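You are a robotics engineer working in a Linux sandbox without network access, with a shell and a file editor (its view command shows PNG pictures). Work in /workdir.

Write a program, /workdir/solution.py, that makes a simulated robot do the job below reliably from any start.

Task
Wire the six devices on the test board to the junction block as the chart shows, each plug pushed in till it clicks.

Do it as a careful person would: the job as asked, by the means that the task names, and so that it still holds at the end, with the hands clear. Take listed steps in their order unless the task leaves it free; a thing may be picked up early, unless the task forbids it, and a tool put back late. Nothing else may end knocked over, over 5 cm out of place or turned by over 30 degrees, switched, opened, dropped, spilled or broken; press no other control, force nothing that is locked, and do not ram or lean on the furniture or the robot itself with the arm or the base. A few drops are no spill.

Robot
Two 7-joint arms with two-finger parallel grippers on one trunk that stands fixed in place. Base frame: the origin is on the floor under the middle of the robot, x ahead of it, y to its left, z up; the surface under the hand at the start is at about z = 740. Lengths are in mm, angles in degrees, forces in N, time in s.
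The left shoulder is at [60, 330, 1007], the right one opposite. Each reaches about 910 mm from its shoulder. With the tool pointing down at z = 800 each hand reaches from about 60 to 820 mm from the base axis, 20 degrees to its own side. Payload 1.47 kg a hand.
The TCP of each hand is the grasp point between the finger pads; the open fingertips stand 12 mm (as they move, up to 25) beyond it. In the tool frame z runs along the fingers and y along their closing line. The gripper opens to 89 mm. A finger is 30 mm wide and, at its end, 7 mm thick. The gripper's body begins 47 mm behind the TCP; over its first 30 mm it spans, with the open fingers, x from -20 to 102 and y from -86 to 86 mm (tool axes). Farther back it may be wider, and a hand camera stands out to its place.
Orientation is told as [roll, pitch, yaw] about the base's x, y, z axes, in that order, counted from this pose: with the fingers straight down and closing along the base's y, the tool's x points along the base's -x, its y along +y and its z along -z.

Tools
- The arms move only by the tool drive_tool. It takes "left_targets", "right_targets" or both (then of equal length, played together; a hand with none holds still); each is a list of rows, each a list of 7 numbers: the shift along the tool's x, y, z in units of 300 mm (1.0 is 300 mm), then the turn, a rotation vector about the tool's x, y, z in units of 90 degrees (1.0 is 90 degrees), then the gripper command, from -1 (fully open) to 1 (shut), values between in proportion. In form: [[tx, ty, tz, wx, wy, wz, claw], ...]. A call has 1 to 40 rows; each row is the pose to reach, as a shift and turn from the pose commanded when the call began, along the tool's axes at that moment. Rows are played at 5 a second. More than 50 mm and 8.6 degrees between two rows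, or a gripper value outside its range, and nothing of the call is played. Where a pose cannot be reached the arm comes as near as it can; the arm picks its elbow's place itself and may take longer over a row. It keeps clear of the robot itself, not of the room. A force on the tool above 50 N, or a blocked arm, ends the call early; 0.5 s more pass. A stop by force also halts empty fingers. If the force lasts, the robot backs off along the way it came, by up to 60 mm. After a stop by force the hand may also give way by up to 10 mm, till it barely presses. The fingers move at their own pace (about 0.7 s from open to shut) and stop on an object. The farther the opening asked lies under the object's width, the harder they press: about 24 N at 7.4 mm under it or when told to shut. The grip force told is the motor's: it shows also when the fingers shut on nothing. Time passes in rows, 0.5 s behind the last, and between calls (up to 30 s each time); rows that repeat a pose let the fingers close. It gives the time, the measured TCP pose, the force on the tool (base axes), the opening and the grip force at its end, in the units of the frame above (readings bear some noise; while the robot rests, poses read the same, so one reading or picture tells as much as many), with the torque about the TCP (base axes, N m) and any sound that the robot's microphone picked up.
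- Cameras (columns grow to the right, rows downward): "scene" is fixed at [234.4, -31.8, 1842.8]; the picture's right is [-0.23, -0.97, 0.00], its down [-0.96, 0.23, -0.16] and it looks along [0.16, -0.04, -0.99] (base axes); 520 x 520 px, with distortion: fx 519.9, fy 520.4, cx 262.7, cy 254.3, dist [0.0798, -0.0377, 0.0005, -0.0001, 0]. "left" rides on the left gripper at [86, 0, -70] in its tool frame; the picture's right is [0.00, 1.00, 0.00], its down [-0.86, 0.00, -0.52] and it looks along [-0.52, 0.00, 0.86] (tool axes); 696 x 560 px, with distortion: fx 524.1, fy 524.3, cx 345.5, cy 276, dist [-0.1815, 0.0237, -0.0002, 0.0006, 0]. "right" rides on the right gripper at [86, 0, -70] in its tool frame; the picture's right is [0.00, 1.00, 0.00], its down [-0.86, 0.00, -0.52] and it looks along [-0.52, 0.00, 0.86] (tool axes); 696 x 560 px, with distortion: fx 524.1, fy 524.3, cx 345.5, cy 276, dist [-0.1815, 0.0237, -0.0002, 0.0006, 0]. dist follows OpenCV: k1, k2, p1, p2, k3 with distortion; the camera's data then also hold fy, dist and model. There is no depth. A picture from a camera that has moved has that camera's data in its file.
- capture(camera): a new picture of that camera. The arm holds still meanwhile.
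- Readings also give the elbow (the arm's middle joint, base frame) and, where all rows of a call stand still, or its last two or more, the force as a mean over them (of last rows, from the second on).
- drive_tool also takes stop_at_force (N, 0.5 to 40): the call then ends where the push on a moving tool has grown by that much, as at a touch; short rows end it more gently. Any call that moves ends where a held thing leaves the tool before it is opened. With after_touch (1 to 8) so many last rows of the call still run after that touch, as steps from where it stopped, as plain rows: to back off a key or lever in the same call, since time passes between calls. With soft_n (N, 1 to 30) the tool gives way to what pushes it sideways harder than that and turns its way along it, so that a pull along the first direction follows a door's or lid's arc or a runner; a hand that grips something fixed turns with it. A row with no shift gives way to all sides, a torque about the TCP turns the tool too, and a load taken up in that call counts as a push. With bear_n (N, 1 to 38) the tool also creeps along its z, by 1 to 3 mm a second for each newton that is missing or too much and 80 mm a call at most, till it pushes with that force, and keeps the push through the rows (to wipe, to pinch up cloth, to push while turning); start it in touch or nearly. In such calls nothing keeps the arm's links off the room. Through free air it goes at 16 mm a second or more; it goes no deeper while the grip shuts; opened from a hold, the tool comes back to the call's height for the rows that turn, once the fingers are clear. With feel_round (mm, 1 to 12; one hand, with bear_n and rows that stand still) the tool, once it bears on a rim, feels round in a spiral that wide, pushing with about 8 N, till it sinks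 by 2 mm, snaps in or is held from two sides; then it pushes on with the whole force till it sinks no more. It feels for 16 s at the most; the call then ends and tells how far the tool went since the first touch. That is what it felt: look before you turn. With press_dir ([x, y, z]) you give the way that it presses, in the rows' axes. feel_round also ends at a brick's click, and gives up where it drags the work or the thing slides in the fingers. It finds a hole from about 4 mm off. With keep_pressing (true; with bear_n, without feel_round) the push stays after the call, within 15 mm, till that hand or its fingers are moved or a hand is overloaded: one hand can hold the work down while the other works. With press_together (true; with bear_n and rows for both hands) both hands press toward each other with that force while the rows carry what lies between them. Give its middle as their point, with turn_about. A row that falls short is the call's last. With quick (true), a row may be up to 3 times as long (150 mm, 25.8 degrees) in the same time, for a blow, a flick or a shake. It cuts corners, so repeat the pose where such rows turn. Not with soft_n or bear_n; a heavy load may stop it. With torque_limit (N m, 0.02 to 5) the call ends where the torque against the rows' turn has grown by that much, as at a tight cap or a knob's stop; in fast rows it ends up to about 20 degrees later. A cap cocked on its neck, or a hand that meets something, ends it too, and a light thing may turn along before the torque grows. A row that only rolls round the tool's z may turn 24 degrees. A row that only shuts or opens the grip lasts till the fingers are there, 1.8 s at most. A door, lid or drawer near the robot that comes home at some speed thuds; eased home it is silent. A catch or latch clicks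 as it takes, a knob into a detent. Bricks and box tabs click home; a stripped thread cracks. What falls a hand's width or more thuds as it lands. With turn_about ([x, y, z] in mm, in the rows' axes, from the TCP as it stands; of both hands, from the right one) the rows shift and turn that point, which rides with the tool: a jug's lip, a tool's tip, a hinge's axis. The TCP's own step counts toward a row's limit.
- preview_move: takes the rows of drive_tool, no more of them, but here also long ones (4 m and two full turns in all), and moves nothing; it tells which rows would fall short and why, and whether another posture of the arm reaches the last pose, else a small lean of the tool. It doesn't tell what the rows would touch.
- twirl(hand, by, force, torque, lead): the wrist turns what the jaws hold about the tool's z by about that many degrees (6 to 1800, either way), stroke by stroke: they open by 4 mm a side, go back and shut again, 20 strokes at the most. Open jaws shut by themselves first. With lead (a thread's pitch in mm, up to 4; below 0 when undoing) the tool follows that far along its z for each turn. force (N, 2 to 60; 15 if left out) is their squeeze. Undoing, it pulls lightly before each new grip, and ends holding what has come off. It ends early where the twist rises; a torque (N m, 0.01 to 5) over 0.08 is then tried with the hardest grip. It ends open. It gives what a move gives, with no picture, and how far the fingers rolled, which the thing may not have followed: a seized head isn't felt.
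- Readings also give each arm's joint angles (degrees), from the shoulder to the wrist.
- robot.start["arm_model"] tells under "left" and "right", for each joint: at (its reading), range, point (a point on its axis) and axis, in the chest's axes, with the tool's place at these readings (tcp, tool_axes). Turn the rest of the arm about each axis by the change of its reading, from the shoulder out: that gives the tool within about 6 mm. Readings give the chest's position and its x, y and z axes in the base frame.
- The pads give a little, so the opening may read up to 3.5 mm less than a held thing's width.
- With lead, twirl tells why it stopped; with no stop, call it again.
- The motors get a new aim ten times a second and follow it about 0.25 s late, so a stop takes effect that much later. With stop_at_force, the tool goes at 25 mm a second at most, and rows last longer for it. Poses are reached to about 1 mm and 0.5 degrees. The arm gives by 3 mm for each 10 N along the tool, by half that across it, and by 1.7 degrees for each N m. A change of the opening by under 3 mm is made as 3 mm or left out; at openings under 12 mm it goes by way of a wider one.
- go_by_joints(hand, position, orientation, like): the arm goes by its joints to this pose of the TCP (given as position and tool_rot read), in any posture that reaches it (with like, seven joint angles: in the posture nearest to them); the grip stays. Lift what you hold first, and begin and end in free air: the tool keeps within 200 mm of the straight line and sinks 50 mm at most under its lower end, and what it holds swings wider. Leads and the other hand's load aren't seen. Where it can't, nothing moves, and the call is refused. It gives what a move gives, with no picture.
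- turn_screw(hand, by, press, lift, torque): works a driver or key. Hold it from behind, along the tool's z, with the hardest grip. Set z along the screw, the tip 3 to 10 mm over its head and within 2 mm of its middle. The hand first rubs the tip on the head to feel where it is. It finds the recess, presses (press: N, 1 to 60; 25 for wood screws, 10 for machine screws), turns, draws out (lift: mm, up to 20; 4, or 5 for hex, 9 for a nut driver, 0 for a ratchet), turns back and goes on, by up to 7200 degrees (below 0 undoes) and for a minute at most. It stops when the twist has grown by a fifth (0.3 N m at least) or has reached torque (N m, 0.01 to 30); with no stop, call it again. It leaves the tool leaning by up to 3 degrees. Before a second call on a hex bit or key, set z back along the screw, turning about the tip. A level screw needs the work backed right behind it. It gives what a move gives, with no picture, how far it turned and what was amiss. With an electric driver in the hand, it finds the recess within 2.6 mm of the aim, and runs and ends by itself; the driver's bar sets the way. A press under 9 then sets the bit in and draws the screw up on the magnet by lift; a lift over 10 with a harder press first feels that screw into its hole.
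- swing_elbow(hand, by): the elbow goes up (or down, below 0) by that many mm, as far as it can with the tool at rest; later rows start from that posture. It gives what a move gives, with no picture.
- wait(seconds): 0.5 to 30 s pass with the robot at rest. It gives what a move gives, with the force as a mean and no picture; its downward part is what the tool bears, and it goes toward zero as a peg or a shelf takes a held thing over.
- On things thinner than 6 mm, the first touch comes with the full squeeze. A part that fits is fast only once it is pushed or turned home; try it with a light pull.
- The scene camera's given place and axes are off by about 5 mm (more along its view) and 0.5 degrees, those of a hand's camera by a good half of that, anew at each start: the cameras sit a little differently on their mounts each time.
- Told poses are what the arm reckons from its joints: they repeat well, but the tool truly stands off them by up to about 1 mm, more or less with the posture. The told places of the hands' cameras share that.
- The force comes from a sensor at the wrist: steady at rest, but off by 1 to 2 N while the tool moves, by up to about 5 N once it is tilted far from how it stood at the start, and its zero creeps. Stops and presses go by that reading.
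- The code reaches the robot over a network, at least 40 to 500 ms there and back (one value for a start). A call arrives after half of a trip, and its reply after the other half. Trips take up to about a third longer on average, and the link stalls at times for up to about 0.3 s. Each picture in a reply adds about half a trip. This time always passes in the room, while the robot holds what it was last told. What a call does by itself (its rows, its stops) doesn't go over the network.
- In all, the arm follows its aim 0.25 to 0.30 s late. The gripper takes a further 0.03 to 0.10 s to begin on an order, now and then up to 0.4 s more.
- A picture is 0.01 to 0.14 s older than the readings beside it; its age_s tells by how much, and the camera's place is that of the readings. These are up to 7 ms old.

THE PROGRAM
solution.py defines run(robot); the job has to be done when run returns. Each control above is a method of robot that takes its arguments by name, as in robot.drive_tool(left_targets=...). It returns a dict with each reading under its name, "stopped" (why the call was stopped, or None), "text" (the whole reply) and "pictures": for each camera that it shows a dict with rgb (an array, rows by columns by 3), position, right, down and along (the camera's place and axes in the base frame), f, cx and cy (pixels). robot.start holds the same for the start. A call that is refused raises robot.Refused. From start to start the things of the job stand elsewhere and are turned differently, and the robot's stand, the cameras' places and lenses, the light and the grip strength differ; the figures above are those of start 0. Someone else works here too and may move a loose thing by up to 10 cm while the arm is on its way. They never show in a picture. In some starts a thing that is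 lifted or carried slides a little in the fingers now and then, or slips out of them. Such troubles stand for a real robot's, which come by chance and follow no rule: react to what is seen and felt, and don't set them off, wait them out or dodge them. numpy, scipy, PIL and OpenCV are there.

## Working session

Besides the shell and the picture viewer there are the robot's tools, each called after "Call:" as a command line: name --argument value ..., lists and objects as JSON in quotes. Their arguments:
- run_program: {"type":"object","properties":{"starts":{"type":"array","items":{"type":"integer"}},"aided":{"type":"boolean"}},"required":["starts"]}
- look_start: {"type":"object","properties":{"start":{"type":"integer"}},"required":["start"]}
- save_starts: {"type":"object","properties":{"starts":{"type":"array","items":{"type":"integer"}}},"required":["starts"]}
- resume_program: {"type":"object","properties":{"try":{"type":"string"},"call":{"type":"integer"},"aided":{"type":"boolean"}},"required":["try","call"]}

Start 0 reads:
t: 0.0
left_position: [461.8, 26.1, 1078.4]
left_tool_rot: [0.0, -0.1, 0.0]
left_ft_force: [0.0, 0.0, 0.0]
left_ft_torque: [0.0, 0.0, 0.0]
left_width: 88.8
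left_finger_force: 0.1
left_joint angles: [26.6, 5.1, 11.2, 92.7, -1.0, 82.2, -142.2]
left_elbow: [125.1, 286.1, 1293.9]
right_position: [408.5, -493.7, 1025.8]
right_tool_rot: [0.0, 0.0, -0.1]
right_ft_force: [0.0, 0.0, 0.0]
right_ft_torque: [0.0, 0.0, 0.0]
right_width: 88.8
right_finger_force: 0.0
right_joint angles: [-68.4, -23.3, 36.6, 125.2, 14.2, 74.3, 142.1]
right_elbow: [61.0, -247.1, 1293.1]
chest position: [-0.3, -0.0, 1006.9]
chest axes: [[1.0, 0.0, 0.0], [0.0, 1.0, 0.0], [0.0, 0.0, 1.0]]
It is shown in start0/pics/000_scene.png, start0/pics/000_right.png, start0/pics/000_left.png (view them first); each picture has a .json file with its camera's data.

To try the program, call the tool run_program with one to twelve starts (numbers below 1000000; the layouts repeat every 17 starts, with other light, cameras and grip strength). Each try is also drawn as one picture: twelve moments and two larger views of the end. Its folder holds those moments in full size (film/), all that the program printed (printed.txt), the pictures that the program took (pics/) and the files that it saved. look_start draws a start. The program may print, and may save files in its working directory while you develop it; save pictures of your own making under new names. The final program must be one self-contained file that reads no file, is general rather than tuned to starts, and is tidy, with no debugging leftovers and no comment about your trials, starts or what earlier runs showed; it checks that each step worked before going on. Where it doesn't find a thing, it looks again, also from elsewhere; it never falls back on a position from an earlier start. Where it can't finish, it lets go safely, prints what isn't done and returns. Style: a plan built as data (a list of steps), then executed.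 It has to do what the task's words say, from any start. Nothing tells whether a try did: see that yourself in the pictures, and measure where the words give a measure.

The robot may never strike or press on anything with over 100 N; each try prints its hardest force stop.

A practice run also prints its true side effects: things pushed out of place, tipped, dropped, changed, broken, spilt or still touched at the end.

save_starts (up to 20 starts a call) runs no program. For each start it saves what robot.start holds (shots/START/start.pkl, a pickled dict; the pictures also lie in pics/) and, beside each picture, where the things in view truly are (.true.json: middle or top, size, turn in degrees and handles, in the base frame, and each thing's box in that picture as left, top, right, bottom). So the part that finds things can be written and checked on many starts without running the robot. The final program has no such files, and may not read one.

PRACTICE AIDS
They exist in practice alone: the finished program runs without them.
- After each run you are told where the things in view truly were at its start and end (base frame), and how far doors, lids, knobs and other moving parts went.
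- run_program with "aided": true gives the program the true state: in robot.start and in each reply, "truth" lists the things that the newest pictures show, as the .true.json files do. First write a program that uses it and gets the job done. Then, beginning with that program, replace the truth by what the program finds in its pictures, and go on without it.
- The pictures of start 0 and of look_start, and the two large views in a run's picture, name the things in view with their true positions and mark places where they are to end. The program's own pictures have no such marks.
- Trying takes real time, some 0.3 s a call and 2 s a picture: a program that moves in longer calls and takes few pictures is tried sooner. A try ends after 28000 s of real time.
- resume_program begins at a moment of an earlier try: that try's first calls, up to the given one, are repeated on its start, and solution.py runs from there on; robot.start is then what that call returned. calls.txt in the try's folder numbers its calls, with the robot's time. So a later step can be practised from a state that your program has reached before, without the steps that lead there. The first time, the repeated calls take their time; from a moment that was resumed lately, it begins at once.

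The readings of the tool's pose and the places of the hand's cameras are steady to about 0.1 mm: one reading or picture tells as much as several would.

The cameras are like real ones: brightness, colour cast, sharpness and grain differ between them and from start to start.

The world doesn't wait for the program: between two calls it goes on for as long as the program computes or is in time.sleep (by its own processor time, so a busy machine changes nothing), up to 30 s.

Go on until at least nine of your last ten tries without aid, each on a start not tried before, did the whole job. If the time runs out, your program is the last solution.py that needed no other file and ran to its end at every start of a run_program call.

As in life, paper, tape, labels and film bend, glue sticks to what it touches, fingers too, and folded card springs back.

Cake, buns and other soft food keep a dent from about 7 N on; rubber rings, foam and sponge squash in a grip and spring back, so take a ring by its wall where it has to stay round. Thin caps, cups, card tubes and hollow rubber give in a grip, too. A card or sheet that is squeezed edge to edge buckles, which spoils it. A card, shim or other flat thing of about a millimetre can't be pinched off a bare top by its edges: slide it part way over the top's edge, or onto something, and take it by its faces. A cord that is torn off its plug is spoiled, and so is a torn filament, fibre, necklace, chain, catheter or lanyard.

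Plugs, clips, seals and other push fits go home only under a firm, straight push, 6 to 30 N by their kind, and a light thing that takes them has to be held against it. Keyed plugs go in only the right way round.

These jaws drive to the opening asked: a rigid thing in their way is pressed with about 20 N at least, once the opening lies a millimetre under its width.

```bash
cd /workdir; ls -laR . | head -50; cat start0/pics/*.json; nproc; python3 -c "import cv2, numpy, scipy; print(cv2.__version__, numpy.__version__, scipy.__version__)"
```

```text
.:
total 16
drwxr-xr-x  4 agent agent 4096 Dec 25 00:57 .
drwxr-xr-x 22 root  root  4096 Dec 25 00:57 ..
drwxr-xr-x  2 agent agent 4096 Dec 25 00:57 pics
drwxr-xr-x  3 agent agent 4096 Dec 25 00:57 start0

./pics:
total 8
drwxr-xr-x 2 agent agent 4096 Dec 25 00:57 .
drwxr-xr-x 4 agent agent 4096 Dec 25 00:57 ..

./start0:
total 12
drwxr-xr-x 3 agent agent 4096 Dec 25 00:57 .
drwxr-xr-x 4 agent agent 4096 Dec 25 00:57 ..
drwxr-xr-x 2 agent agent 4096 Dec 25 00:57 pics

./start0/pics:
total 1188
drwxr-xr-x 2 agent agent   4096 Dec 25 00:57 .
drwxr-xr-x 3 agent agent   4096 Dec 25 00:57 ..
-rw-r--r-- 1 agent agent    272 Jan  1  1970 000_left.json
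-rw-r--r-- 1 agent agent 426781 Jan  1  1970 000_left.png
-rw-r--r-- 1 agent agent    272 Jan  1  1970 000_right.json
-rw-r--r-- 1 agent agent 418380 Jan  1  1970 000_right.png
-rw-r--r-- 1 agent agent    274 Jan  1  1970 000_scene.json
-rw-r--r-- 1 agent agent 341884 Jan  1  1970 000_scene.png
{"position": [375.0, 26.5, 1147.6], "right": [0.0004, 1.0, -0.0003], "down": [0.8555, -0.0002, 0.5178], "along": [0.5178, -0.0004, -0.8555], "f": 524.1, "cx": 345.5, "cy": 276.0, "fy": 524.3, "dist": [-0.1815, 0.0237, -0.0002, 0.0006, 0], "model": "radial", "age_s": 0.05}{"position": [321.1, -493.7, 1094.8], "right": [0.0006, 1.0, 0.0006], "down": [0.8561, -0.0009, 0.5169], "along": [0.5169, 0.0002, -0.8561], "f": 524.1, "cx": 345.5, "cy": 276.0, "fy": 524.3, "dist": [-0.1815, 0.0237, -0.0002, 0.0006, 0], "model": "radial", "age_s": 0.03}{"position": [234.4, -31.8, 1842.8], "right": [-0.2318, -0.9728, 0.0], "down": [-0.9602, 0.2289, -0.16], "along": [0.1556, -0.0371, -0.9871], "f": 519.9, "cx": 262.7, "cy": 254.3, "fy": 520.4, "dist": [0.0798, -0.0377, 0.0005, -0.0001, 0], "model": "radial", "age_s": 0.026}2
4.12.0 2.3.5 1.16.1
```

View /workdir/start0/pics/000_scene.png

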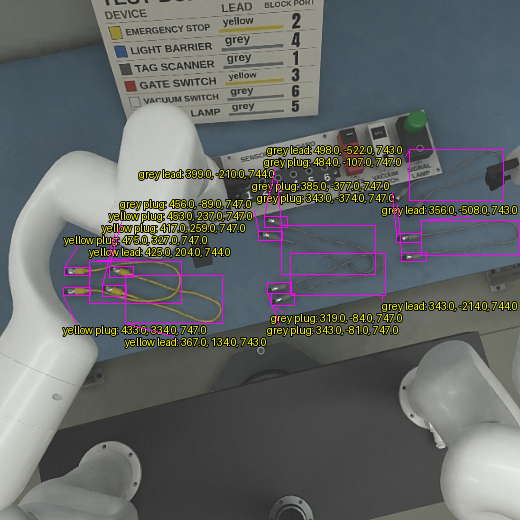

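View /workdir/start0/pics/000_right.png

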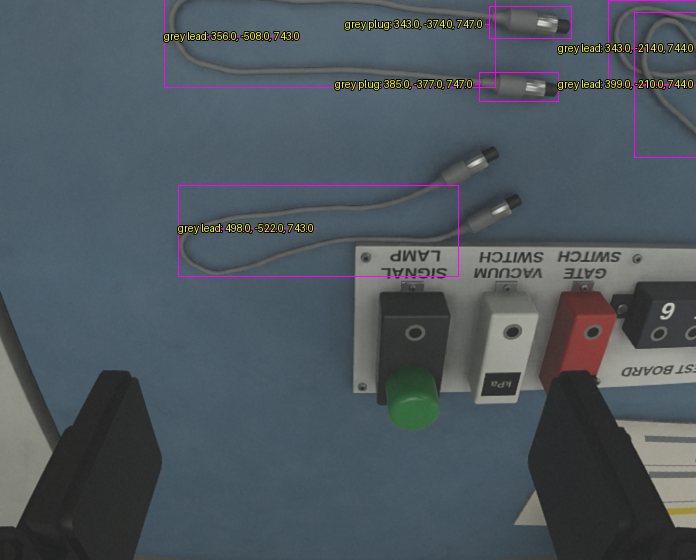

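View /workdir/start0/pics/000_left.png

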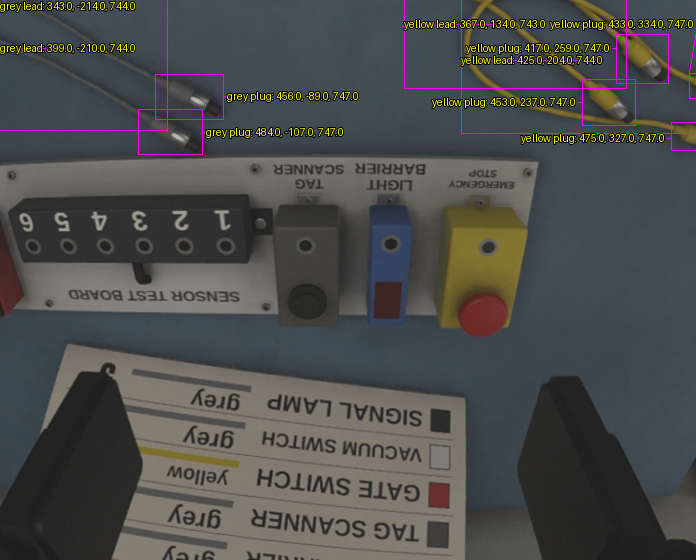

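Call:
save_starts --starts '[0,1,2,3,4,5,6,7,8,9,10,11,12,13,14,15,16]'

```text
shots/0: start.pkl, pics/000_scene.true.json, pics/000_right.true.json, pics/000_left.true.json
shots/1: start.pkl, pics/000_scene.true.json, pics/000_right.true.json, pics/000_left.true.json
shots/2: start.pkl, pics/000_scene.true.json, pics/000_right.true.json, pics/000_left.true.json
shots/3: start.pkl, pics/000_scene.true.json, pics/000_right.true.json, pics/000_left.true.json
shots/4: start.pkl, pics/000_scene.true.json, pics/000_right.true.json, pics/000_left.true.json
shots/5: start.pkl, pics/000_scene.true.json, pics/000_right.true.json, pics/000_left.true.json
shots/6: start.pkl, pics/000_scene.true.json, pics/000_right.true.json, pics/000_left.true.json
shots/7: start.pkl, pics/000_scene.true.json, pics/000_right.true.json, pics/000_left.true.json
shots/8: start.pkl, pics/000_scene.true.json, pics/000_right.true.json, pics/000_left.true.json
shots/9: start.pkl, pics/000_scene.true.json, pics/000_right.true.json, pics/000_left.true.json
shots/10: start.pkl, pics/000_scene.true.json, pics/000_right.true.json, pics/000_left.true.json
shots/11: start.pkl, pics/000_scene.true.json, pics/000_right.true.json, pics/000_left.true.json
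shots/12: start.pkl, pics/000_scene.true.json, pics/000_right.true.json, pics/000_left.true.json
shots/13: start.pkl, pics/000_scene.true.json, pics/000_right.true.json, pics/000_left.true.json
shots/14: start.pkl, pics/000_scene.true.json, pics/000_right.true.json, pics/000_left.true.json
shots/15: start.pkl, pics/000_scene.true.json, pics/000_right.true.json, pics/000_left.true.json
shots/16: start.pkl, pics/000_scene.true.json, pics/000_right.true.json, pics/000_left.true.json
```

```bash
cd /workdir; ls -la shots/0 shots/0/pics; python3 -c "
import json,pickle
for c in ['scene','left','right']:
    d=json.load(open(f'shots/0/pics/000_{c}.true.json'))
    print(c)
    for x in (d if isinstance(d,list) else d.items()): print('  ',x)
s=pickle.load(open('shots/0/start.pkl','rb'))
for k,v in s.items():
    if k!='pictures': print(k, v)
for k,v in s['pictures'].items(): print(k,{a:(b if a!='rgb' else b.shape) for a,b in v.items()})
"
```

```text
shots/0:
total 3096
drwxr-xr-x  3 agent agent    4096 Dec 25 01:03 .
drwxr-xr-x 19 agent agent    4096 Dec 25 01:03 ..
drwxr-xr-x  2 agent agent    4096 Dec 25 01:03 pics
-rw-r--r--  1 agent agent 3154680 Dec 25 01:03 start.pkl

shots/0/pics:
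total 1204
drwxr-xr-x 2 agent agent   4096 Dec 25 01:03 .
drwxr-xr-x 3 agent agent   4096 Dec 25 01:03 ..
-rw-r--r-- 1 agent agent    272 Jan  1  1970 000_left.json
-rw-r--r-- 1 agent agent 432112 Jan  1  1970 000_left.png
-rw-r--r-- 1 agent agent   2798 Jan  1  1970 000_left.true.json
-rw-r--r-- 1 agent agent    272 Jan  1  1970 000_right.json
-rw-r--r-- 1 agent agent 431375 Jan  1  1970 000_right.png
-rw-r--r-- 1 agent agent   2683 Jan  1  1970 000_right.true.json
-rw-r--r-- 1 agent agent    274 Jan  1  1970 000_scene.json
-rw-r--r-- 1 agent agent 328800 Jan  1  1970 000_scene.png
-rw-r--r-- 1 agent agent   2977 Jan  1  1970 000_scene.true.json
scene
   ('time_s', 0.0)
   ('things', [{'name': 'yellow lead', 'centre': [425.0, 204.0, 744.0], 'corners': [[381.0, 136.0, 747.0], [433.0, 124.0, 743.0], [470.0, 301.0, 747.0], [429.0, 309.0, 747.0]], 'top_z': 748.0, 'box': [89, 261, 181, 303]}, {'name': 'yellow plug', 'centre': [433.0, 334.0, 747.0], 'size': [15.0, 15.0, 50.0], 'yaw': -10.0, 'tilt': 90, 'foot_top_z': [740.0, 755.0], 'box': [63, 287, 90, 295]}, {'name': 'yellow plug', 'centre': [475.0, 327.0, 747.0], 'size': [15.0, 15.0, 50.0], 'yaw': 170.0, 'tilt': 90, 'foot_top_z': [740.0, 755.0], 'box': [64, 267, 90, 275]}, {'name': 'grey lead', 'centre': [343.0, -214.0, 744.0], 'corners': [[323.0, -110.0, 747.0], [331.0, -306.0, 742.0], [364.0, -303.0, 744.0], [345.0, -107.0, 747.0]], 'top_z': 747.0, 'box': [290, 253, 385, 295]}, {'name': 'grey plug', 'centre': [319.0, -84.0, 747.0], 'size': [15.0, 15.0, 50.0], 'yaw': 8.0, 'tilt': 90, 'foot_top_z': [740.0, 755.0], 'box': [271, 293, 294, 305]}, {'name': 'grey plug', 'centre': [343.0, -81.0, 747.0], 'size': [15.0, 15.0, 50.0], 'yaw': 4.0, 'tilt': 90, 'foot_top_z': [739.0, 756.0], 'box': [267, 282, 291, 293]}, {'name': 'grey lead',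 'centre': [356.0, -508.0, 743.0], 'corners': [[331.0, -597.0, 742.0], [368.0, -596.0, 742.0], [384.0, -403.0, 747.0], [342.0, -400.0, 747.0]], 'top_z': 747.0, 'box': [421, 220, 519, 255]}, {'name': 'grey plug', 'centre': [343.0, -374.0, 747.0], 'size': [15.0, 15.0, 50.0], 'yaw': 176.0, 'tilt': 90, 'foot_top_z': [740.0, 755.0], 'box': [401, 252, 426, 261]}, {'name': 'grey plug', 'centre': [385.0, -377.0, 747.0], 'size': [15.0, 15.0, 50.0], 'yaw': 176.0, 'tilt': 90, 'foot_top_z': [740.0, 755.0], 'box': [396, 233, 421, 242]}, {'name': 'yellow lead', 'centre': [367.0, 134.0, 743.0], 'corners': [[308.0, 68.0, 742.0], [337.0, 49.0, 742.0], [440.0, 215.0, 747.0], [404.0, 236.0, 747.0]], 'top_z': 747.0, 'box': [125, 275, 222, 323]}, {'name': 'yellow plug', 'centre': [417.0, 259.0, 747.0], 'size': [15.0, 15.0, 50.0], 'yaw': -26.0, 'tilt': 90, 'foot_top_z': [740.0, 755.0], 'box': [102, 285, 126, 296]}, {'name': 'yellow plug', 'centre': [453.0, 237.0, 747.0], 'size': [15.0, 15.0, 50.0], 'yaw': 148.0, 'tilt': 90, 'foot_top_z': [740.0, 755.0], 'box': [109, 266, 133, 277]}, {'name': 'grey lead', 'centre': [399.0, -210.0, 744.0], 'corners': [[332.0, -274.0, 743.0], [364.0, -291.0, 749.0], [470.0, -129.0, 747.0], [444.0, -112.0, 747.0]], 'top_z': 749.0, 'box': [281, 225, 375, 274]}, {'name': 'grey plug', 'centre': [456.0, -89.0, 747.0], 'size': [15.0, 15.0, 50.0], 'yaw': -29.0, 'tilt': 90, 'foot_top_z': [738.0, 756.0], 'box': [258, 231, 282, 240]}, {'name': 'grey plug', 'centre': [484.0, -107.0, 747.0], 'size': [15.0, 15.0, 50.0], 'yaw': -34.0, 'tilt': 90, 'foot_top_z': [738.0, 756.0], 'box': [264, 216, 287, 227]}, {'name': 'grey lead', 'centre': [498.0, -522.0, 743.0], 'corners': [[458.0, -431.0, 747.0], [504.0, -619.0, 742.0], [527.0, -609.0, 742.0], [493.0, -409.0, 747.0]], 'top_z':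 747.0, 'box': [409, 149, 503, 200]}])
left
   ('time_s', 0.0)
   ('things', [{'name': 'yellow lead', 'centre': [425.0, 204.0, 744.0], 'corners': [[381.0, 136.0, 747.0], [433.0, 124.0, 743.0], [470.0, 301.0, 747.0], [429.0, 309.0, 747.0]], 'top_z': 748.0, 'box': [461, -18, 699, 133]}, {'name': 'yellow plug', 'centre': [433.0, 334.0, 747.0], 'size': [15.0, 15.0, 50.0], 'yaw': -10.0, 'tilt': 90, 'foot_top_z': [740.0, 755.0], 'box': [689, 73, 716, 98]}, {'name': 'yellow plug', 'centre': [475.0, 327.0, 747.0], 'size': [15.0, 15.0, 50.0], 'yaw': 170.0, 'tilt': 90, 'foot_top_z': [740.0, 755.0], 'box': [671, 122, 720, 150]}, {'name': 'grey lead', 'centre': [343.0, -214.0, 744.0], 'corners': [[323.0, -110.0, 747.0], [331.0, -306.0, 742.0], [364.0, -303.0, 744.0], [345.0, -107.0, 747.0]], 'top_z': 747.0, 'box': [-9, -14, 17, -1]}, {'name': 'grey plug', 'centre': [319.0, -84.0, 747.0], 'size': [15.0, 15.0, 50.0], 'yaw': 8.0, 'tilt': 90, 'foot_top_z': [740.0, 755.0]}, {'name': 'grey plug', 'centre': [343.0, -81.0, 747.0], 'size': [15.0, 15.0, 50.0], 'yaw': 4.0, 'tilt': 90, 'foot_top_z': [739.0, 756.0]}, {'name': 'grey lead', 'centre': [356.0, -508.0, 743.0], 'corners': [[331.0, -597.0, 742.0], [368.0, -596.0, 742.0], [384.0, -403.0, 747.0], [342.0, -400.0, 747.0]], 'top_z': 747.0}, {'name': 'grey plug', 'centre': [343.0, -374.0, 747.0], 'size': [15.0, 15.0, 50.0], 'yaw': 176.0, 'tilt': 90, 'foot_top_z': [740.0, 755.0]}, {'name': 'grey plug', 'centre': [385.0, -377.0, 747.0], 'size': [15.0, 15.0, 50.0], 'yaw': 176.0, 'tilt': 90, 'foot_top_z': [740.0, 755.0]}, {'name': 'yellow lead', 'centre': [367.0, 134.0, 743.0], 'corners': [[308.0, 68.0, 742.0], [337.0, 49.0, 742.0], [440.0, 215.0, 747.0], [404.0, 236.0, 747.0]], 'top_z': 747.0, 'box': [404, -42, 626, 88]}, {'name': 'yellow plug',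 'centre': [417.0, 259.0, 747.0], 'size': [15.0, 15.0, 50.0], 'yaw': -26.0, 'tilt': 90, 'foot_top_z': [740.0, 755.0], 'box': [616, 34, 668, 83]}, {'name': 'yellow plug', 'centre': [453.0, 237.0, 747.0], 'size': [15.0, 15.0, 50.0], 'yaw': 148.0, 'tilt': 90, 'foot_top_z': [740.0, 755.0], 'box': [582, 79, 635, 125]}, {'name': 'grey lead', 'centre': [399.0, -210.0, 744.0], 'corners': [[332.0, -274.0, 743.0], [364.0, -291.0, 749.0], [470.0, -129.0, 747.0], [444.0, -112.0, 747.0]], 'top_z': 749.0, 'box': [-26, -33, 167, 130]}, {'name': 'grey plug', 'centre': [456.0, -89.0, 747.0], 'size': [15.0, 15.0, 50.0], 'yaw': -29.0, 'tilt': 90, 'foot_top_z': [738.0, 756.0], 'box': [155, 74, 223, 119]}, {'name': 'grey plug', 'centre': [484.0, -107.0, 747.0], 'size': [15.0, 15.0, 50.0], 'yaw': -34.0, 'tilt': 90, 'foot_top_z': [738.0, 756.0], 'box': [138, 109, 202, 154]}, {'name': 'grey lead', 'centre': [498.0, -522.0, 743.0], 'corners': [[458.0, -431.0, 747.0], [504.0, -619.0, 742.0], [527.0, -609.0, 742.0], [493.0, -409.0, 747.0]], 'top_z': 747.0}])
right
   ('time_s', 0.0)
   ('things', [{'name': 'yellow lead', 'centre': [425.0, 204.0, 744.0], 'corners': [[381.0, 136.0, 747.0], [433.0, 124.0, 743.0], [470.0, 301.0, 747.0], [429.0, 309.0, 747.0]], 'top_z': 748.0}, {'name': 'yellow plug', 'centre': [433.0, 334.0, 747.0], 'size': [15.0, 15.0, 50.0], 'yaw': -10.0, 'tilt': 90, 'foot_top_z': [740.0, 755.0]}, {'name': 'yellow plug', 'centre': [475.0, 327.0, 747.0], 'size': [15.0, 15.0, 50.0], 'yaw': 170.0, 'tilt': 90, 'foot_top_z': [740.0, 755.0]}, {'name': 'grey lead', 'centre': [343.0, -214.0, 744.0], 'corners': [[323.0, -110.0, 747.0], [331.0, -306.0, 742.0], [364.0, -303.0, 744.0], [345.0, -107.0, 747.0]], 'top_z': 747.0, 'box': [608, 0, 714, 85]}, {'name': 'grey plug', 'centre': [319.0, -84.0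, 747.0], 'size': [15.0, 15.0, 50.0], 'yaw': 8.0, 'tilt': 90, 'foot_top_z': [740.0, 755.0]}, {'name': 'grey plug', 'centre': [343.0, -81.0, 747.0], 'size': [15.0, 15.0, 50.0], 'yaw': 4.0, 'tilt': 90, 'foot_top_z': [739.0, 756.0]}, {'name': 'grey lead', 'centre': [356.0, -508.0, 743.0], 'corners': [[331.0, -597.0, 742.0], [368.0, -596.0, 742.0], [384.0, -403.0, 747.0], [342.0, -400.0, 747.0]], 'top_z': 747.0, 'box': [164, -10, 495, 87]}, {'name': 'grey plug', 'centre': [343.0, -374.0, 747.0], 'size': [15.0, 15.0, 50.0], 'yaw': 176.0, 'tilt': 90, 'foot_top_z': [740.0, 755.0], 'box': [489, 6, 571, 38]}, {'name': 'grey plug', 'centre': [385.0, -377.0, 747.0], 'size': [15.0, 15.0, 50.0], 'yaw': 176.0, 'tilt': 90, 'foot_top_z': [740.0, 755.0], 'box': [479, 72, 558, 101]}, {'name': 'yellow lead', 'centre': [367.0, 134.0, 743.0], 'corners': [[308.0, 68.0, 742.0], [337.0, 49.0, 742.0], [440.0, 215.0, 747.0], [404.0, 236.0, 747.0]], 'top_z': 747.0}, {'name': 'yellow plug', 'centre': [417.0, 259.0, 747.0], 'size': [15.0, 15.0, 50.0], 'yaw': -26.0, 'tilt': 90, 'foot_top_z': [740.0, 755.0]}, {'name': 'yellow plug', 'centre': [453.0, 237.0, 747.0], 'size': [15.0, 15.0, 50.0], 'yaw': 148.0, 'tilt': 90, 'foot_top_z': [740.0, 755.0]}, {'name': 'grey lead', 'centre': [399.0, -210.0, 744.0], 'corners': [[332.0, -274.0, 743.0], [364.0, -291.0, 749.0], [470.0, -129.0, 747.0], [444.0, -112.0, 747.0]], 'top_z': 749.0, 'box': [634, 12, 721, 157]}, {'name': 'grey plug', 'centre': [456.0, -89.0, 747.0], 'size': [15.0, 15.0, 50.0], 'yaw': -29.0, 'tilt': 90, 'foot_top_z': [738.0, 756.0]}, {'name': 'grey plug', 'centre': [484.0, -107.0, 747.0], 'size': [15.0, 15.0, 50.0], 'yaw': -34.0, 'tilt': 90, 'foot_top_z': [738.0, 756.0]}, {'name': 'grey lead', 'centre': [498.0, -522.0, 743.0], 'corners': [[458.0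, -431.0, 747.0], [504.0, -619.0, 742.0], [527.0, -609.0, 742.0], [493.0, -409.0, 747.0]], 'top_z': 747.0, 'box': [178, 185, 458, 276]}])
stopped None
text t: 0.0
left_position: [461.8, 26.1, 1078.4]
left_tool_rot: [0.0, -0.1, 0.0]
left_ft_force: [0.0, 0.0, 0.0]
left_ft_torque: [0.0, 0.0, 0.0]
left_width: 88.8
left_finger_force: 0.1
left_joint angles: [26.6, 5.1, 11.2, 92.7, -1.0, 82.2, -142.2]
left_elbow: [125.1, 286.1, 1293.9]
right_position: [408.5, -493.7, 1025.8]
right_tool_rot: [0.0, 0.0, -0.1]
right_ft_force: [0.0, 0.0, 0.0]
right_ft_torque: [0.0, 0.0, 0.0]
right_width: 88.8
right_finger_force: 0.0
right_joint angles: [-68.4, -23.3, 36.6, 125.2, 14.2, 74.3, 142.1]
right_elbow: [61.0, -247.1, 1293.1]
chest position: [-0.3, -0.0, 1006.9]
chest axes: [[1.0, 0.0, 0.0], [0.0, 1.0, 0.0], [0.0, 0.0, 1.0]]
t 0.0
left_position [461.8, 26.1, 1078.4]
left_tool_rot [0.0, -0.1, 0.0]
left_ft_force [0.0, 0.0, 0.0]
left_ft_torque [0.0, 0.0, 0.0]
left_width 88.8
left_finger_force 0.1
left_joint angles [26.6, 5.1, 11.2, 92.7, -1.0, 82.2, -142.2]
left_elbow [125.1, 286.1, 1293.9]
right_position [408.5, -493.7, 1025.8]
right_tool_rot [0.0, 0.0, -0.1]
right_ft_force [0.0, 0.0, 0.0]
right_ft_torque [0.0, 0.0, 0.0]
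right_width 88.8
right_finger_force 0.0
right_joint angles [-68.4, -23.3, 36.6, 125.2, 14.2, 74.3, 142.1]
right_elbow [61.0, -247.1, 1293.1]
chest position [-0.3, -0.0, 1006.9]
chest axes [[1.0, 0.0, 0.0], [0.0, 1.0, 0.0], [0.0, 0.0, 1.0]]
arm_model {'left': {'at': [26.56, 5.09, 11.17, 92.75, -1.01, 82.17, -142.21], 'range': [[-175.0, 175.0], [-116.0, 118.0], [-175.0, 175.0], [-3.0, 181.0], [-175.0, 175.0], [-95.0, 178.0], [-175.0, 175.0]], 'point': [[60.0, 330.0, 0.0], [60.0, 330.0, 0.0], [83.3, 318.4, 291.8], [124.6, 286.3, 287.3], [401.7, 72.9, 317.9], [401.7, 72.9, 317.9], [461.9, 26.2, 221.0]], 'axis': [[0.0, 0.0, -1.0], [0.4471, 0.8945, 0.0], [-0.0794, 0.0397, -0.9961], [0.6113, 0.7912, -0.0172], [-0.7827, 0.6077, 0.1347], [0.6133, 0.7899, 0.0003], [-0.0014, 0.0007, 1.0]], 'slides': [False, False, False, False, False, False, False], 'tcp': [462.1, 26.1, 71.2], 'tool_axes': [[-1.0, 0.0006, -0.0014], [0.0006, 1.0, -0.0007], [0.0014, -0.0007, -1.0]]}, 'right': {'at': [-68.36, -23.26, 36.63, 125.18, 14.18, 74.3, 142.13], 'range': [[-175.0, 175.0], [-116.0, 118.0], [-175.0, 175.0], [-3.0, 181.0], [-175.0, 175.0], [-95.0, 178.0], [-175.0, 175.0]], 'point': [[60.0, -330.0, 0.0], [60.0, -330.0, 0.0], [17.3, -222.5, 269.2], [60.7, -246.9, 285.8], [348.5, -447.1, 265.6], [348.5, -447.1, 265.6], [408.5, -493.8, 168.6]], 'axis': [[0.0, 0.0, 1.0], [0.9295, 0.3688, 0.0], [-0.1456, 0.3671, 0.9187], [0.5437, 0.8055, -0.2356], [0.7595, -0.5917, -0.2704], [0.6147, 0.7888, 0.0002], [0.0003, 0.0, -1.0]], 'slides': [False, False, False, False, False, False, False], 'tcp': [408.5, -493.8, 18.8], 'tool_axes': [[-1.0, 0.001, -0.0003], [0.001, 1.0, 0.0], [0.0003, 0.0, -1.0]]}}
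scene {'position': array([ 234.4,  -31.8, 1842.8]), 'right': array([-0.2318, -0.9728,  0.    ]), 'down': array([-0.9602,  0.2289, -0.16  ]), 'along': array([ 0.1556, -0.0371, -0.9871]), 'f': 519.9, 'cx': 262.7, 'cy': 254.3, 'fy': 520.4, 'dist': array([ 0.0798, -0.0377,  0.0005, -0.0001,  0.    ]), 'model': 'radial', 'age_s': 0.026, 'rgb': (520, 520, 3)}
right {'position': array([ 321.1, -493.7, 1094.8]), 'right': array([6.e-04, 1.e+00, 6.e-04]), 'down': array([ 0.8561, -0.0009,  0.5169]), 'along': array([ 5.169e-01,  2.000e-04, -8.561e-01]), 'f': 524.1, 'cx': 345.5, 'cy': 276.0, 'fy': 524.3, 'dist': array([-0.1815,  0.0237, -0.0002,  0.0006,  0.    ]), 'model': 'radial', 'age_s': 0.03, 'rgb': (560, 696, 3)}
left {'position': array([ 375. ,   26.5, 1147.6]), 'right': array([ 4.e-04,  1.e+00, -3.e-04]), 'down': array([ 8.555e-01, -2.000e-04,  5.178e-01]), 'along': array([ 5.178e-01, -4.000e-04, -8.555e-01]), 'f': 524.1, 'cx': 345.5, 'cy': 276.0, 'fy': 524.3, 'dist': array([-0.1815,  0.0237, -0.0002,  0.0006,  0.    ]), 'model': 'radial', 'age_s': 0.05, 'rgb': (560, 696, 3)}
```

```bash
cd /workdir; mkdir -p tmp; python3 -c "
import pickle,numpy as np,cv2
ims=[]
for i in range(17):
    s=pickle.load(open(f'shots/{i}/start.pkl','rb'))
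    im=s['pictures']['scene']['rgb'].copy()
    cv2.putText(im,str(i),(5,500),0,1,(255,0,0),2)
    ims.append(im)
    p=s['pictures']['scene']
    print(i,s['left_position'],s['left_tool_rot'],s['right_position'],s['right_tool_rot'],s['chest position'],p['position'],p['along'],p['f'],p['rgb'].shape, s['pictures']['left']['f'], s['pictures']['left']['rgb'].shape)
ims.append(ims[0]*0)
for k in range(3):
    m=np.vstack([np.hstack(ims[k*6+j*3:k*6+j*3+3]) for j in range(2)])
    cv2.imwrite(f'tmp/m{k}.png',m[...,::-1])
"
```

```text
0 [461.8, 26.1, 1078.4] [0.0, -0.1, 0.0] [408.5, -493.7, 1025.8] [0.0, 0.0, -0.1] [-0.3, -0.0, 1006.9] [ 234.4  -31.8 1842.8] [ 0.1556 -0.0371 -0.9871] 519.9 (520, 520, 3) 524.1 (560, 696, 3)
1 [416.8, 200.6, 1051.2] [0.0, 0.0, 0.0] [415.3, -204.7, 1051.8] [0.0, 0.0, 0.0] [0.0, -0.0, 1006.9] [-119.1 -117.  2127.5] [ 0.3466  0.1079 -0.9318] 675.1 (520, 520, 3) 524.1 (560, 696, 3)
2 [463.4, -5.0, 1084.3] [-0.1, -0.1, 0.0] [386.9, -400.8, 1091.4] [0.0, 0.0, 0.0] [0.0, 0.1, 1007.0] [ 123.4 -110.1 1803.6] [ 0.2771  0.0259 -0.9605] 509.9 (520, 520, 3) 524.1 (560, 696, 3)
3 [443.8, 130.5, 1027.3] [-0.1, 0.0, 0.0] [425.6, -182.2, 1068.8] [0.0, 0.0, 0.0] [-0.0, 0.2, 1006.8] [  12.9 -130.3 2101.5] [ 0.2816  0.1366 -0.9497] 694.8 (520, 520, 3) 524.1 (560, 696, 3)
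4 [493.7, 204.3, 992.4] [0.0, 0.0, 0.0] [358.1, -159.4, 1090.6] [0.0, 0.0, -0.1] [-0.1, 0.0, 1007.0] [ 267.5  239.7 1824.1] [ 0.1263 -0.1241 -0.9842] 472.6 (520, 520, 3) 524.1 (560, 696, 3)
5 [455.0, 84.8, 1020.0] [0.0, 0.0, 0.1] [484.4, -344.8, 991.7] [0.0, 0.1, -0.1] [-0.1, -0.1, 1007.2] [ 164.1 -108.  1782.5] [ 0.2519  0.0431 -0.9668] 584.2 (520, 520, 3) 524.1 (560, 696, 3)
6 [428.8, 175.9, 1011.2] [0.0, 0.0, 0.2] [415.8, -203.5, 1038.5] [0.0, 0.0, 0.0] [-0.1, -0.1, 1007.0] [  26.9   66.1 1716.4] [ 0.35   -0.0732 -0.9339] 515.5 (520, 520, 3) 524.1 (560, 696, 3)
7 [517.3, 16.4, 1022.0] [0.0, 0.0, 0.0] [356.4, -400.8, 1093.2] [0.2, -0.1, -0.1] [0.1, 0.0, 1007.0] [  85.1   34.3 1770.6] [ 0.309  -0.1208 -0.9434] 527.4 (520, 520, 3) 524.1 (560, 696, 3)
8 [460.9, -39.6, 971.8] [0.0, 0.0, 0.0] [412.1, -490.7, 1063.1] [0.0, 0.0, 0.0] [-0.0, -0.0, 1007.0] [ 189.  -176.8 1795.8] [ 0.1708  0.1533 -0.9733] 467.8 (520, 520, 3) 524.1 (560, 696, 3)
9 [384.6, 72.2, 1086.9] [0.1, 0.0, 0.0] [517.5, -305.8, 994.1] [0.0, 0.0, 0.0] [0.1, -0.2, 1006.9] [ 383.2   36.6 1836.7] [ 0.1038 -0.0232 -0.9943] 514.7 (520, 520, 3) 524.1 (560, 696, 3)
10 [391.1, 27.4, 1065.0] [0.0, 0.1, 0.1] [364.1, -285.6, 1094.6] [0.0, -0.1, 0.1] [0.1, -0.2, 1006.9] [  72.7 -244.5 1772.5] [ 0.2764  0.2183 -0.9359] 508.4 (520, 520, 3) 524.1 (560, 696, 3)
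11 [535.6, -5.5, 1016.9] [0.0, 0.1, 0.1] [459.7, -415.9, 1029.8] [0.0, 0.1, 0.1] [0.0, 0.1, 1006.9] [  66.4 -140.3 2146. ] [ 0.2503  0.0109 -0.9681] 677.5 (520, 520, 3) 524.1 (560, 696, 3)
12 [364.2, 144.2, 1089.8] [0.0, 0.0, 0.1] [421.1, -272.7, 1020.3] [0.0, 0.1, 0.0] [0.3, 0.1, 1006.9] [ 272.3  246.6 1833.7] [ 0.1073 -0.1841 -0.977 ] 477.3 (520, 520, 3) 524.1 (560, 696, 3)
13 [459.5, 54.3, 997.5] [0.0, 0.0, 0.0] [486.4, -414.5, 1006.7] [0.0, -0.1, -0.1] [0.0, 0.1, 1007.0] [ 232.7  -96.9 1832.6] [ 0.1553  0.0742 -0.9851] 554.1 (520, 520, 3) 524.1 (560, 696, 3)
14 [390.0, 34.3, 1080.9] [0.0, 0.0, 0.0] [441.6, -387.8, 1040.2] [0.0, 0.0, 0.0] [-0.0, 0.1, 1006.9] [ 201.8  -91.9 1820.2] [ 0.1882 -0.0343 -0.9815] 548.2 (520, 520, 3) 524.1 (560, 696, 3)
15 [377.8, 103.7, 1068.5] [0.0, 0.1, -0.1] [431.5, -167.1, 1017.1] [0.0, 0.0, 0.1] [0.1, -0.1, 1007.0] [ 216.9  -90.7 1778. ] [ 0.0979  0.1116 -0.9889] 426.3 (520, 520, 3) 524.1 (560, 696, 3)
16 [441.2, 139.8, 1051.5] [0.0, 0.0, 0.0] [390.8, -247.1, 1076.9] [-0.1, 0.0, 0.1] [0.1, -0.1, 1006.9] [ 122.9   45.2 1746.6] [ 0.35   -0.0154 -0.9366] 558.8 (520, 520, 3) 524.1 (560, 696, 3)
```

View /workdir/tmp/m0.png

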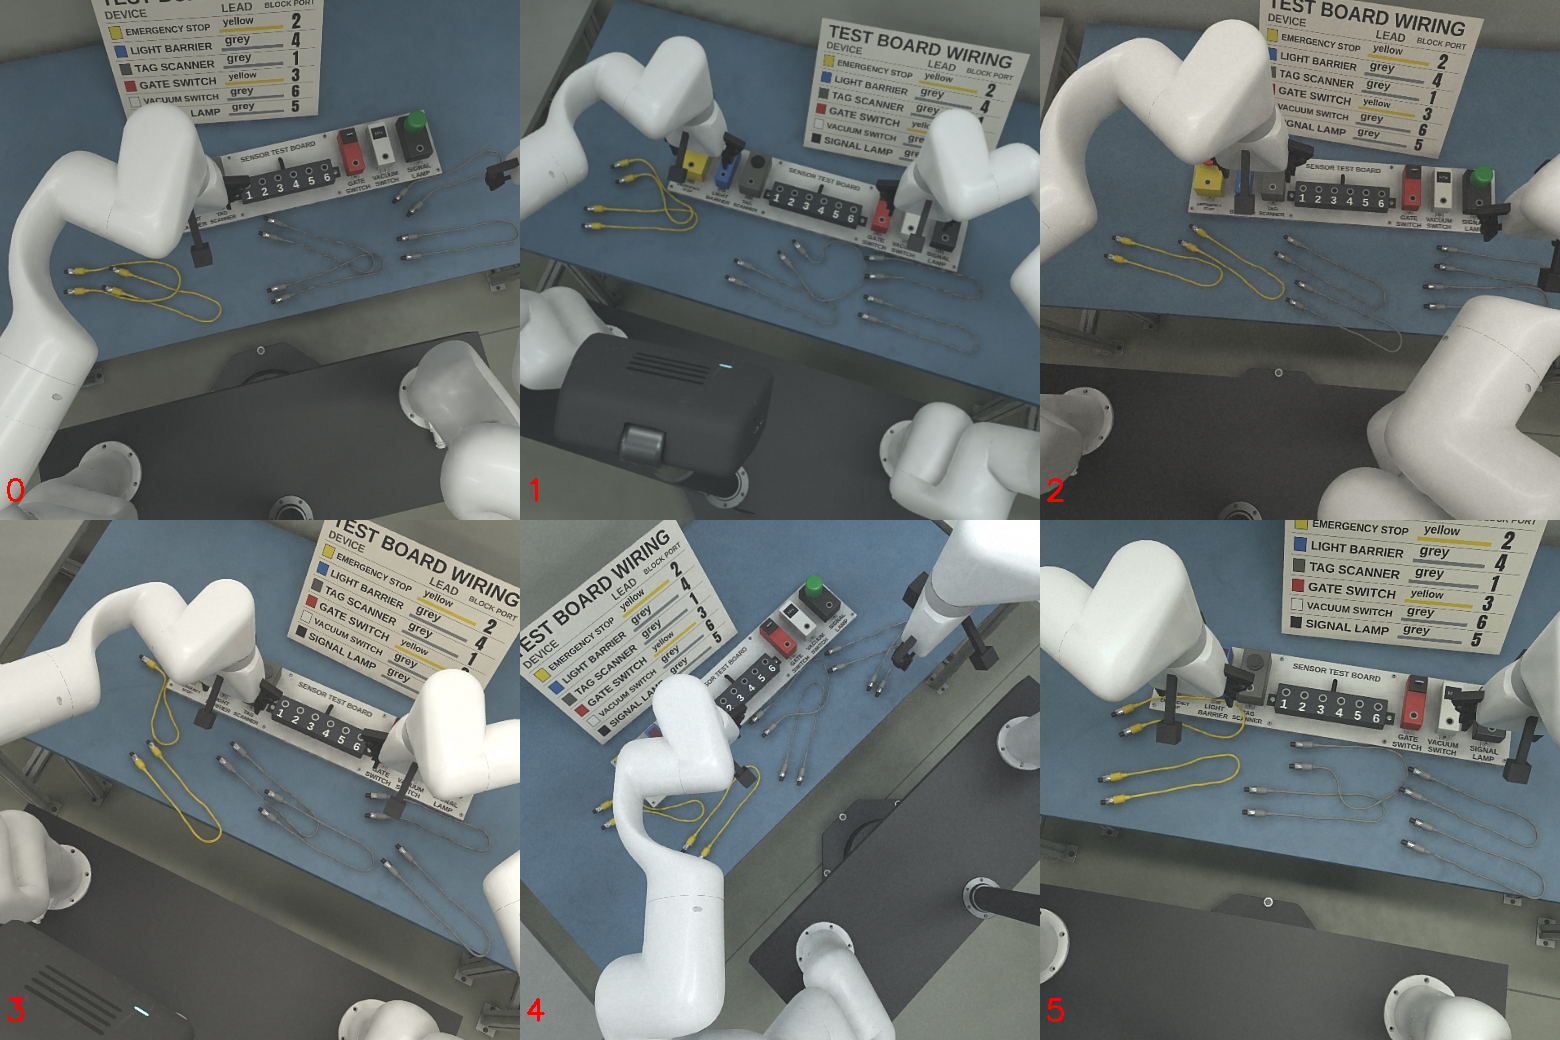

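View /workdir/tmp/m1.png

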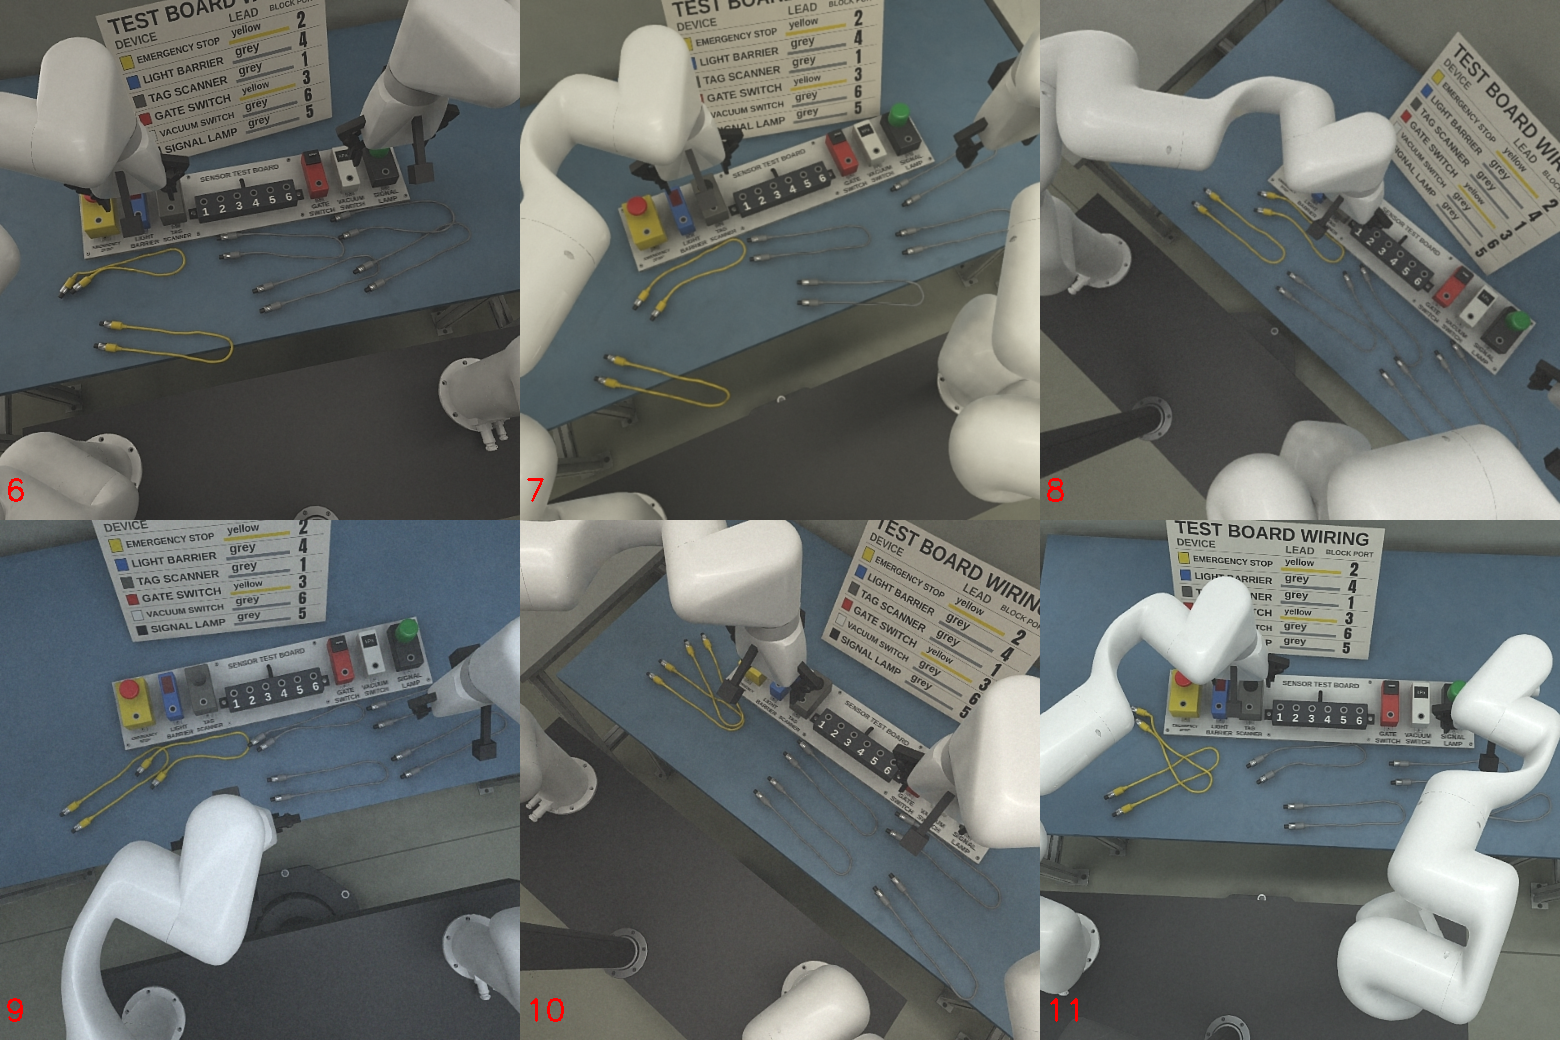

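View /workdir/tmp/m2.png

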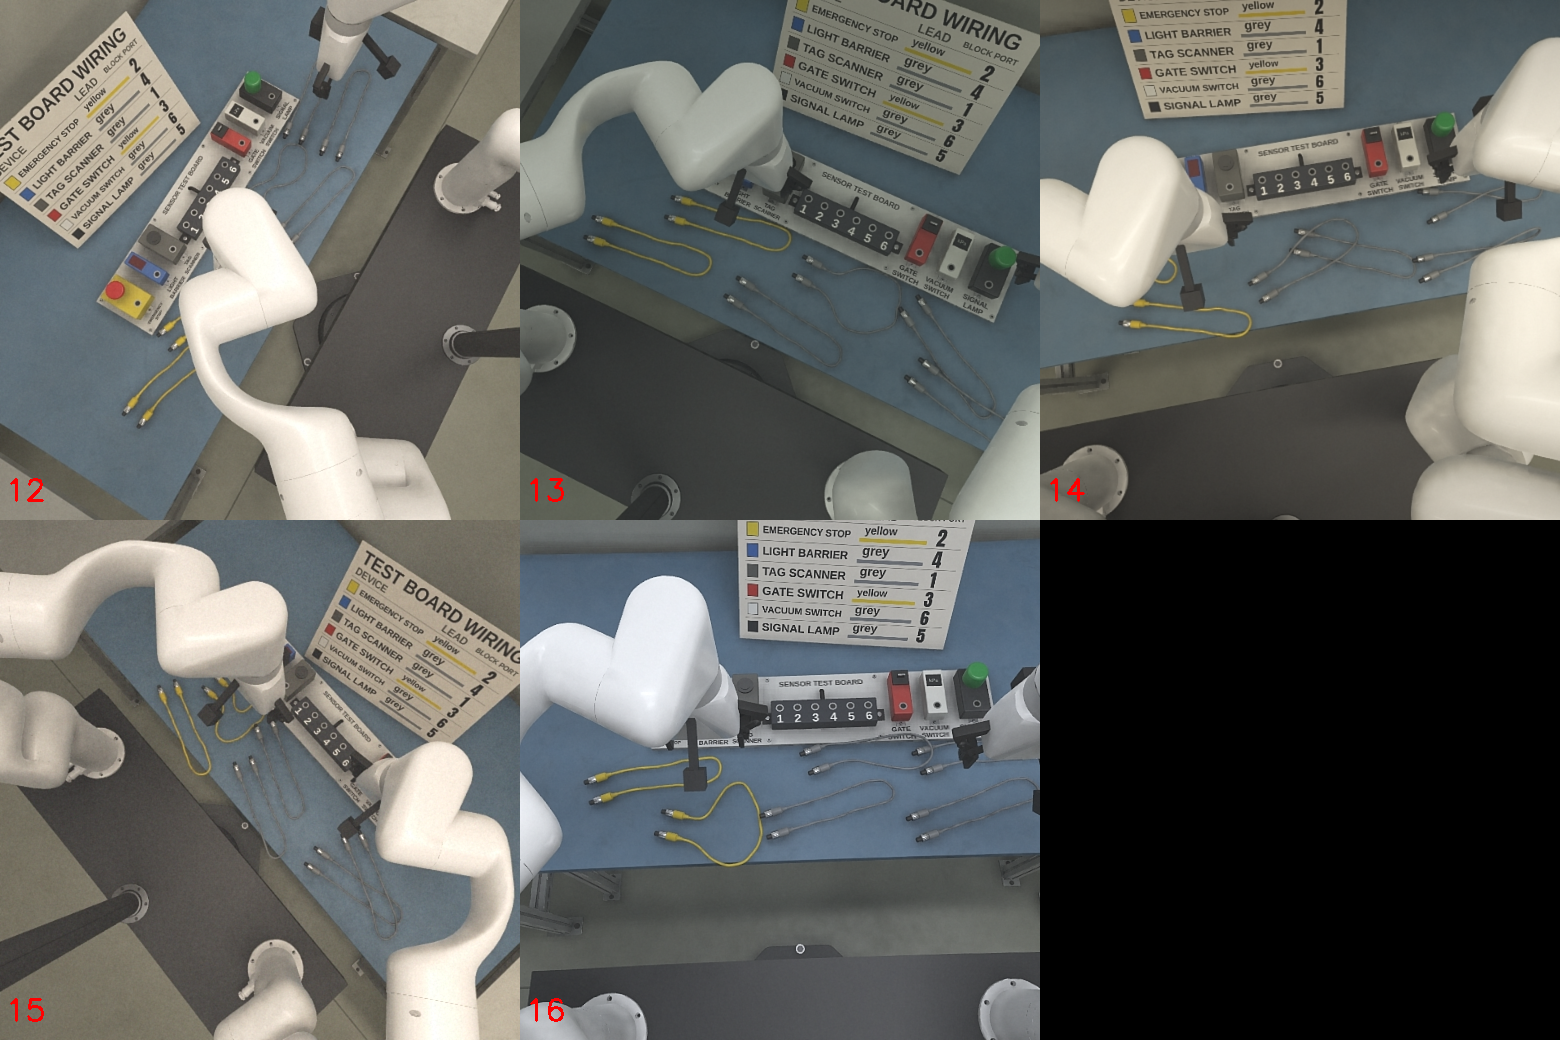

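```bash
cd /workdir
cat > lib0.py <<'E'
import numpy as np, cv2, time, pickle
from scipy.spatial.transform import Rotation as Rot
R0=np.diag([-1.,1,-1])
def rpy2R(rpy): return Rot.from_euler('xyz',rpy,degrees=True).as_matrix()@R0
def R2rpy(R): return Rot.from_matrix(R@R0).as_euler('xyz',degrees=True)
class Bot:
    def __init__(s,robot):
        s.r=robot; s.last=robot.start
        s.p={h:np.array(robot.start[h+'_position']) for h in('left','right')}
        s.R={h:rpy2R(robot.start[h+'_tool_rot']) for h in('left','right')}
        s.g={h:-1. if robot.start[h+'_width']>80 else 1. for h in('left','right')}
        s.n=0
    def rows(s,h,wps,step=40,ang=8):
        p0,Ra=s.p[h],s.R[h]; p,R=p0,Ra; out=[]
        for (q,Q,g) in wps:
            q=p if q is None else np.array(q,float); Q=R if Q is None else Q
            rv=Rot.from_matrix(R.T@Q).as_rotvec()
            n=max(1,int(np.ceil(max(np.linalg.norm(q-p)/step,np.degrees(np.linalg.norm(rv))/ang))))
            for i in range(1,n+1):
                out.append((p+(q-p)*i/n,R@Rot.from_rotvec(rv*i/n).as_matrix(),g))
            p,R=q,Q
        return out
    def enc(s,h,poses):
        return [list(s.R[h].T@(p-s.p[h])/300)+list(Rot.from_matrix(s.R[h].T@R).as_rotvec(degrees=True)/90)+[g] for p,R,g in poses]
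    def move(s,h,p=None,R=None,g=None,step=40,ang=8,hold=0,**kw):
        g=s.g[h] if g is None else g
        poses=s.rows(h,[(p,R,g)],step,ang); poses+= [poses[-1]]*hold
        while poses:
            ch,poses=poses[:20 if not kw else 40],poses[20 if not kw else 40:]
            t=time.time()
            r=s.r.drive_tool(**{h+'_targets':s.enc(h,ch)},**kw)
            s.p[h],s.R[h],s.g[h]=ch[-1]; s.last=r
            print(f"[{h}] rows {len(ch)} wall {time.time()-t:.1f} t {r['t']} cmd {np.round(s.p[h],1)} got {r[h+'_position']} rot {r[h+'_tool_rot']} F {r[h+'_ft_force']} w {r[h+'_width']} j {r[h+'_joint angles']} stop {r['stopped']} pics {list(r.get('pictures',{}))}")
            if r['stopped']:
                s.p[h]=np.array(r[h+'_position']); s.R[h]=rpy2R(r[h+'_tool_rot']); print(r['text']); break
        return r
    def cap(s,c,name=None):
        t=time.time()
        r=s.r.capture(camera=c); pic=r['pictures'][c]
        name=name or f'c{s.n}'; s.n+=1
        pickle.dump(r,open(name+'.pkl','wb'))
        print('cap',name,round(time.time()-t,1))
        return pic
E
cat lib0.py > solution.py; cat >> solution.py <<'E'
def run(robot):
    b=Bot(robot)
    r=b.move('right',[400,-450,1050])
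    print(r['text']); print(r.keys())
    b.move('left',[400,330,950])
    b.cap('scene')
    # camera straight down
    Rd=rpy2R([0,31,0])
    print(Rd@np.array([-.52,0,.86]))
    b.move('left',[450,330,800],rpy2R([0,0,0]))
    b.cap('left')
    b.move('left',[450,330,790],rpy2R([0,0,-90]))
    b.cap('left')
    b.move('left',[450,330,900],rpy2R([0,0,0]))
    b.move('left',[580,100,900])
    b.move('left',[580,100,850])
    b.cap('left')
    b.move('left',[580,-100,850])
    b.cap('left')
    b.move('left',[580,-100,900],Rd)
    b.cap('left')
E
```

```text
(no output)
```

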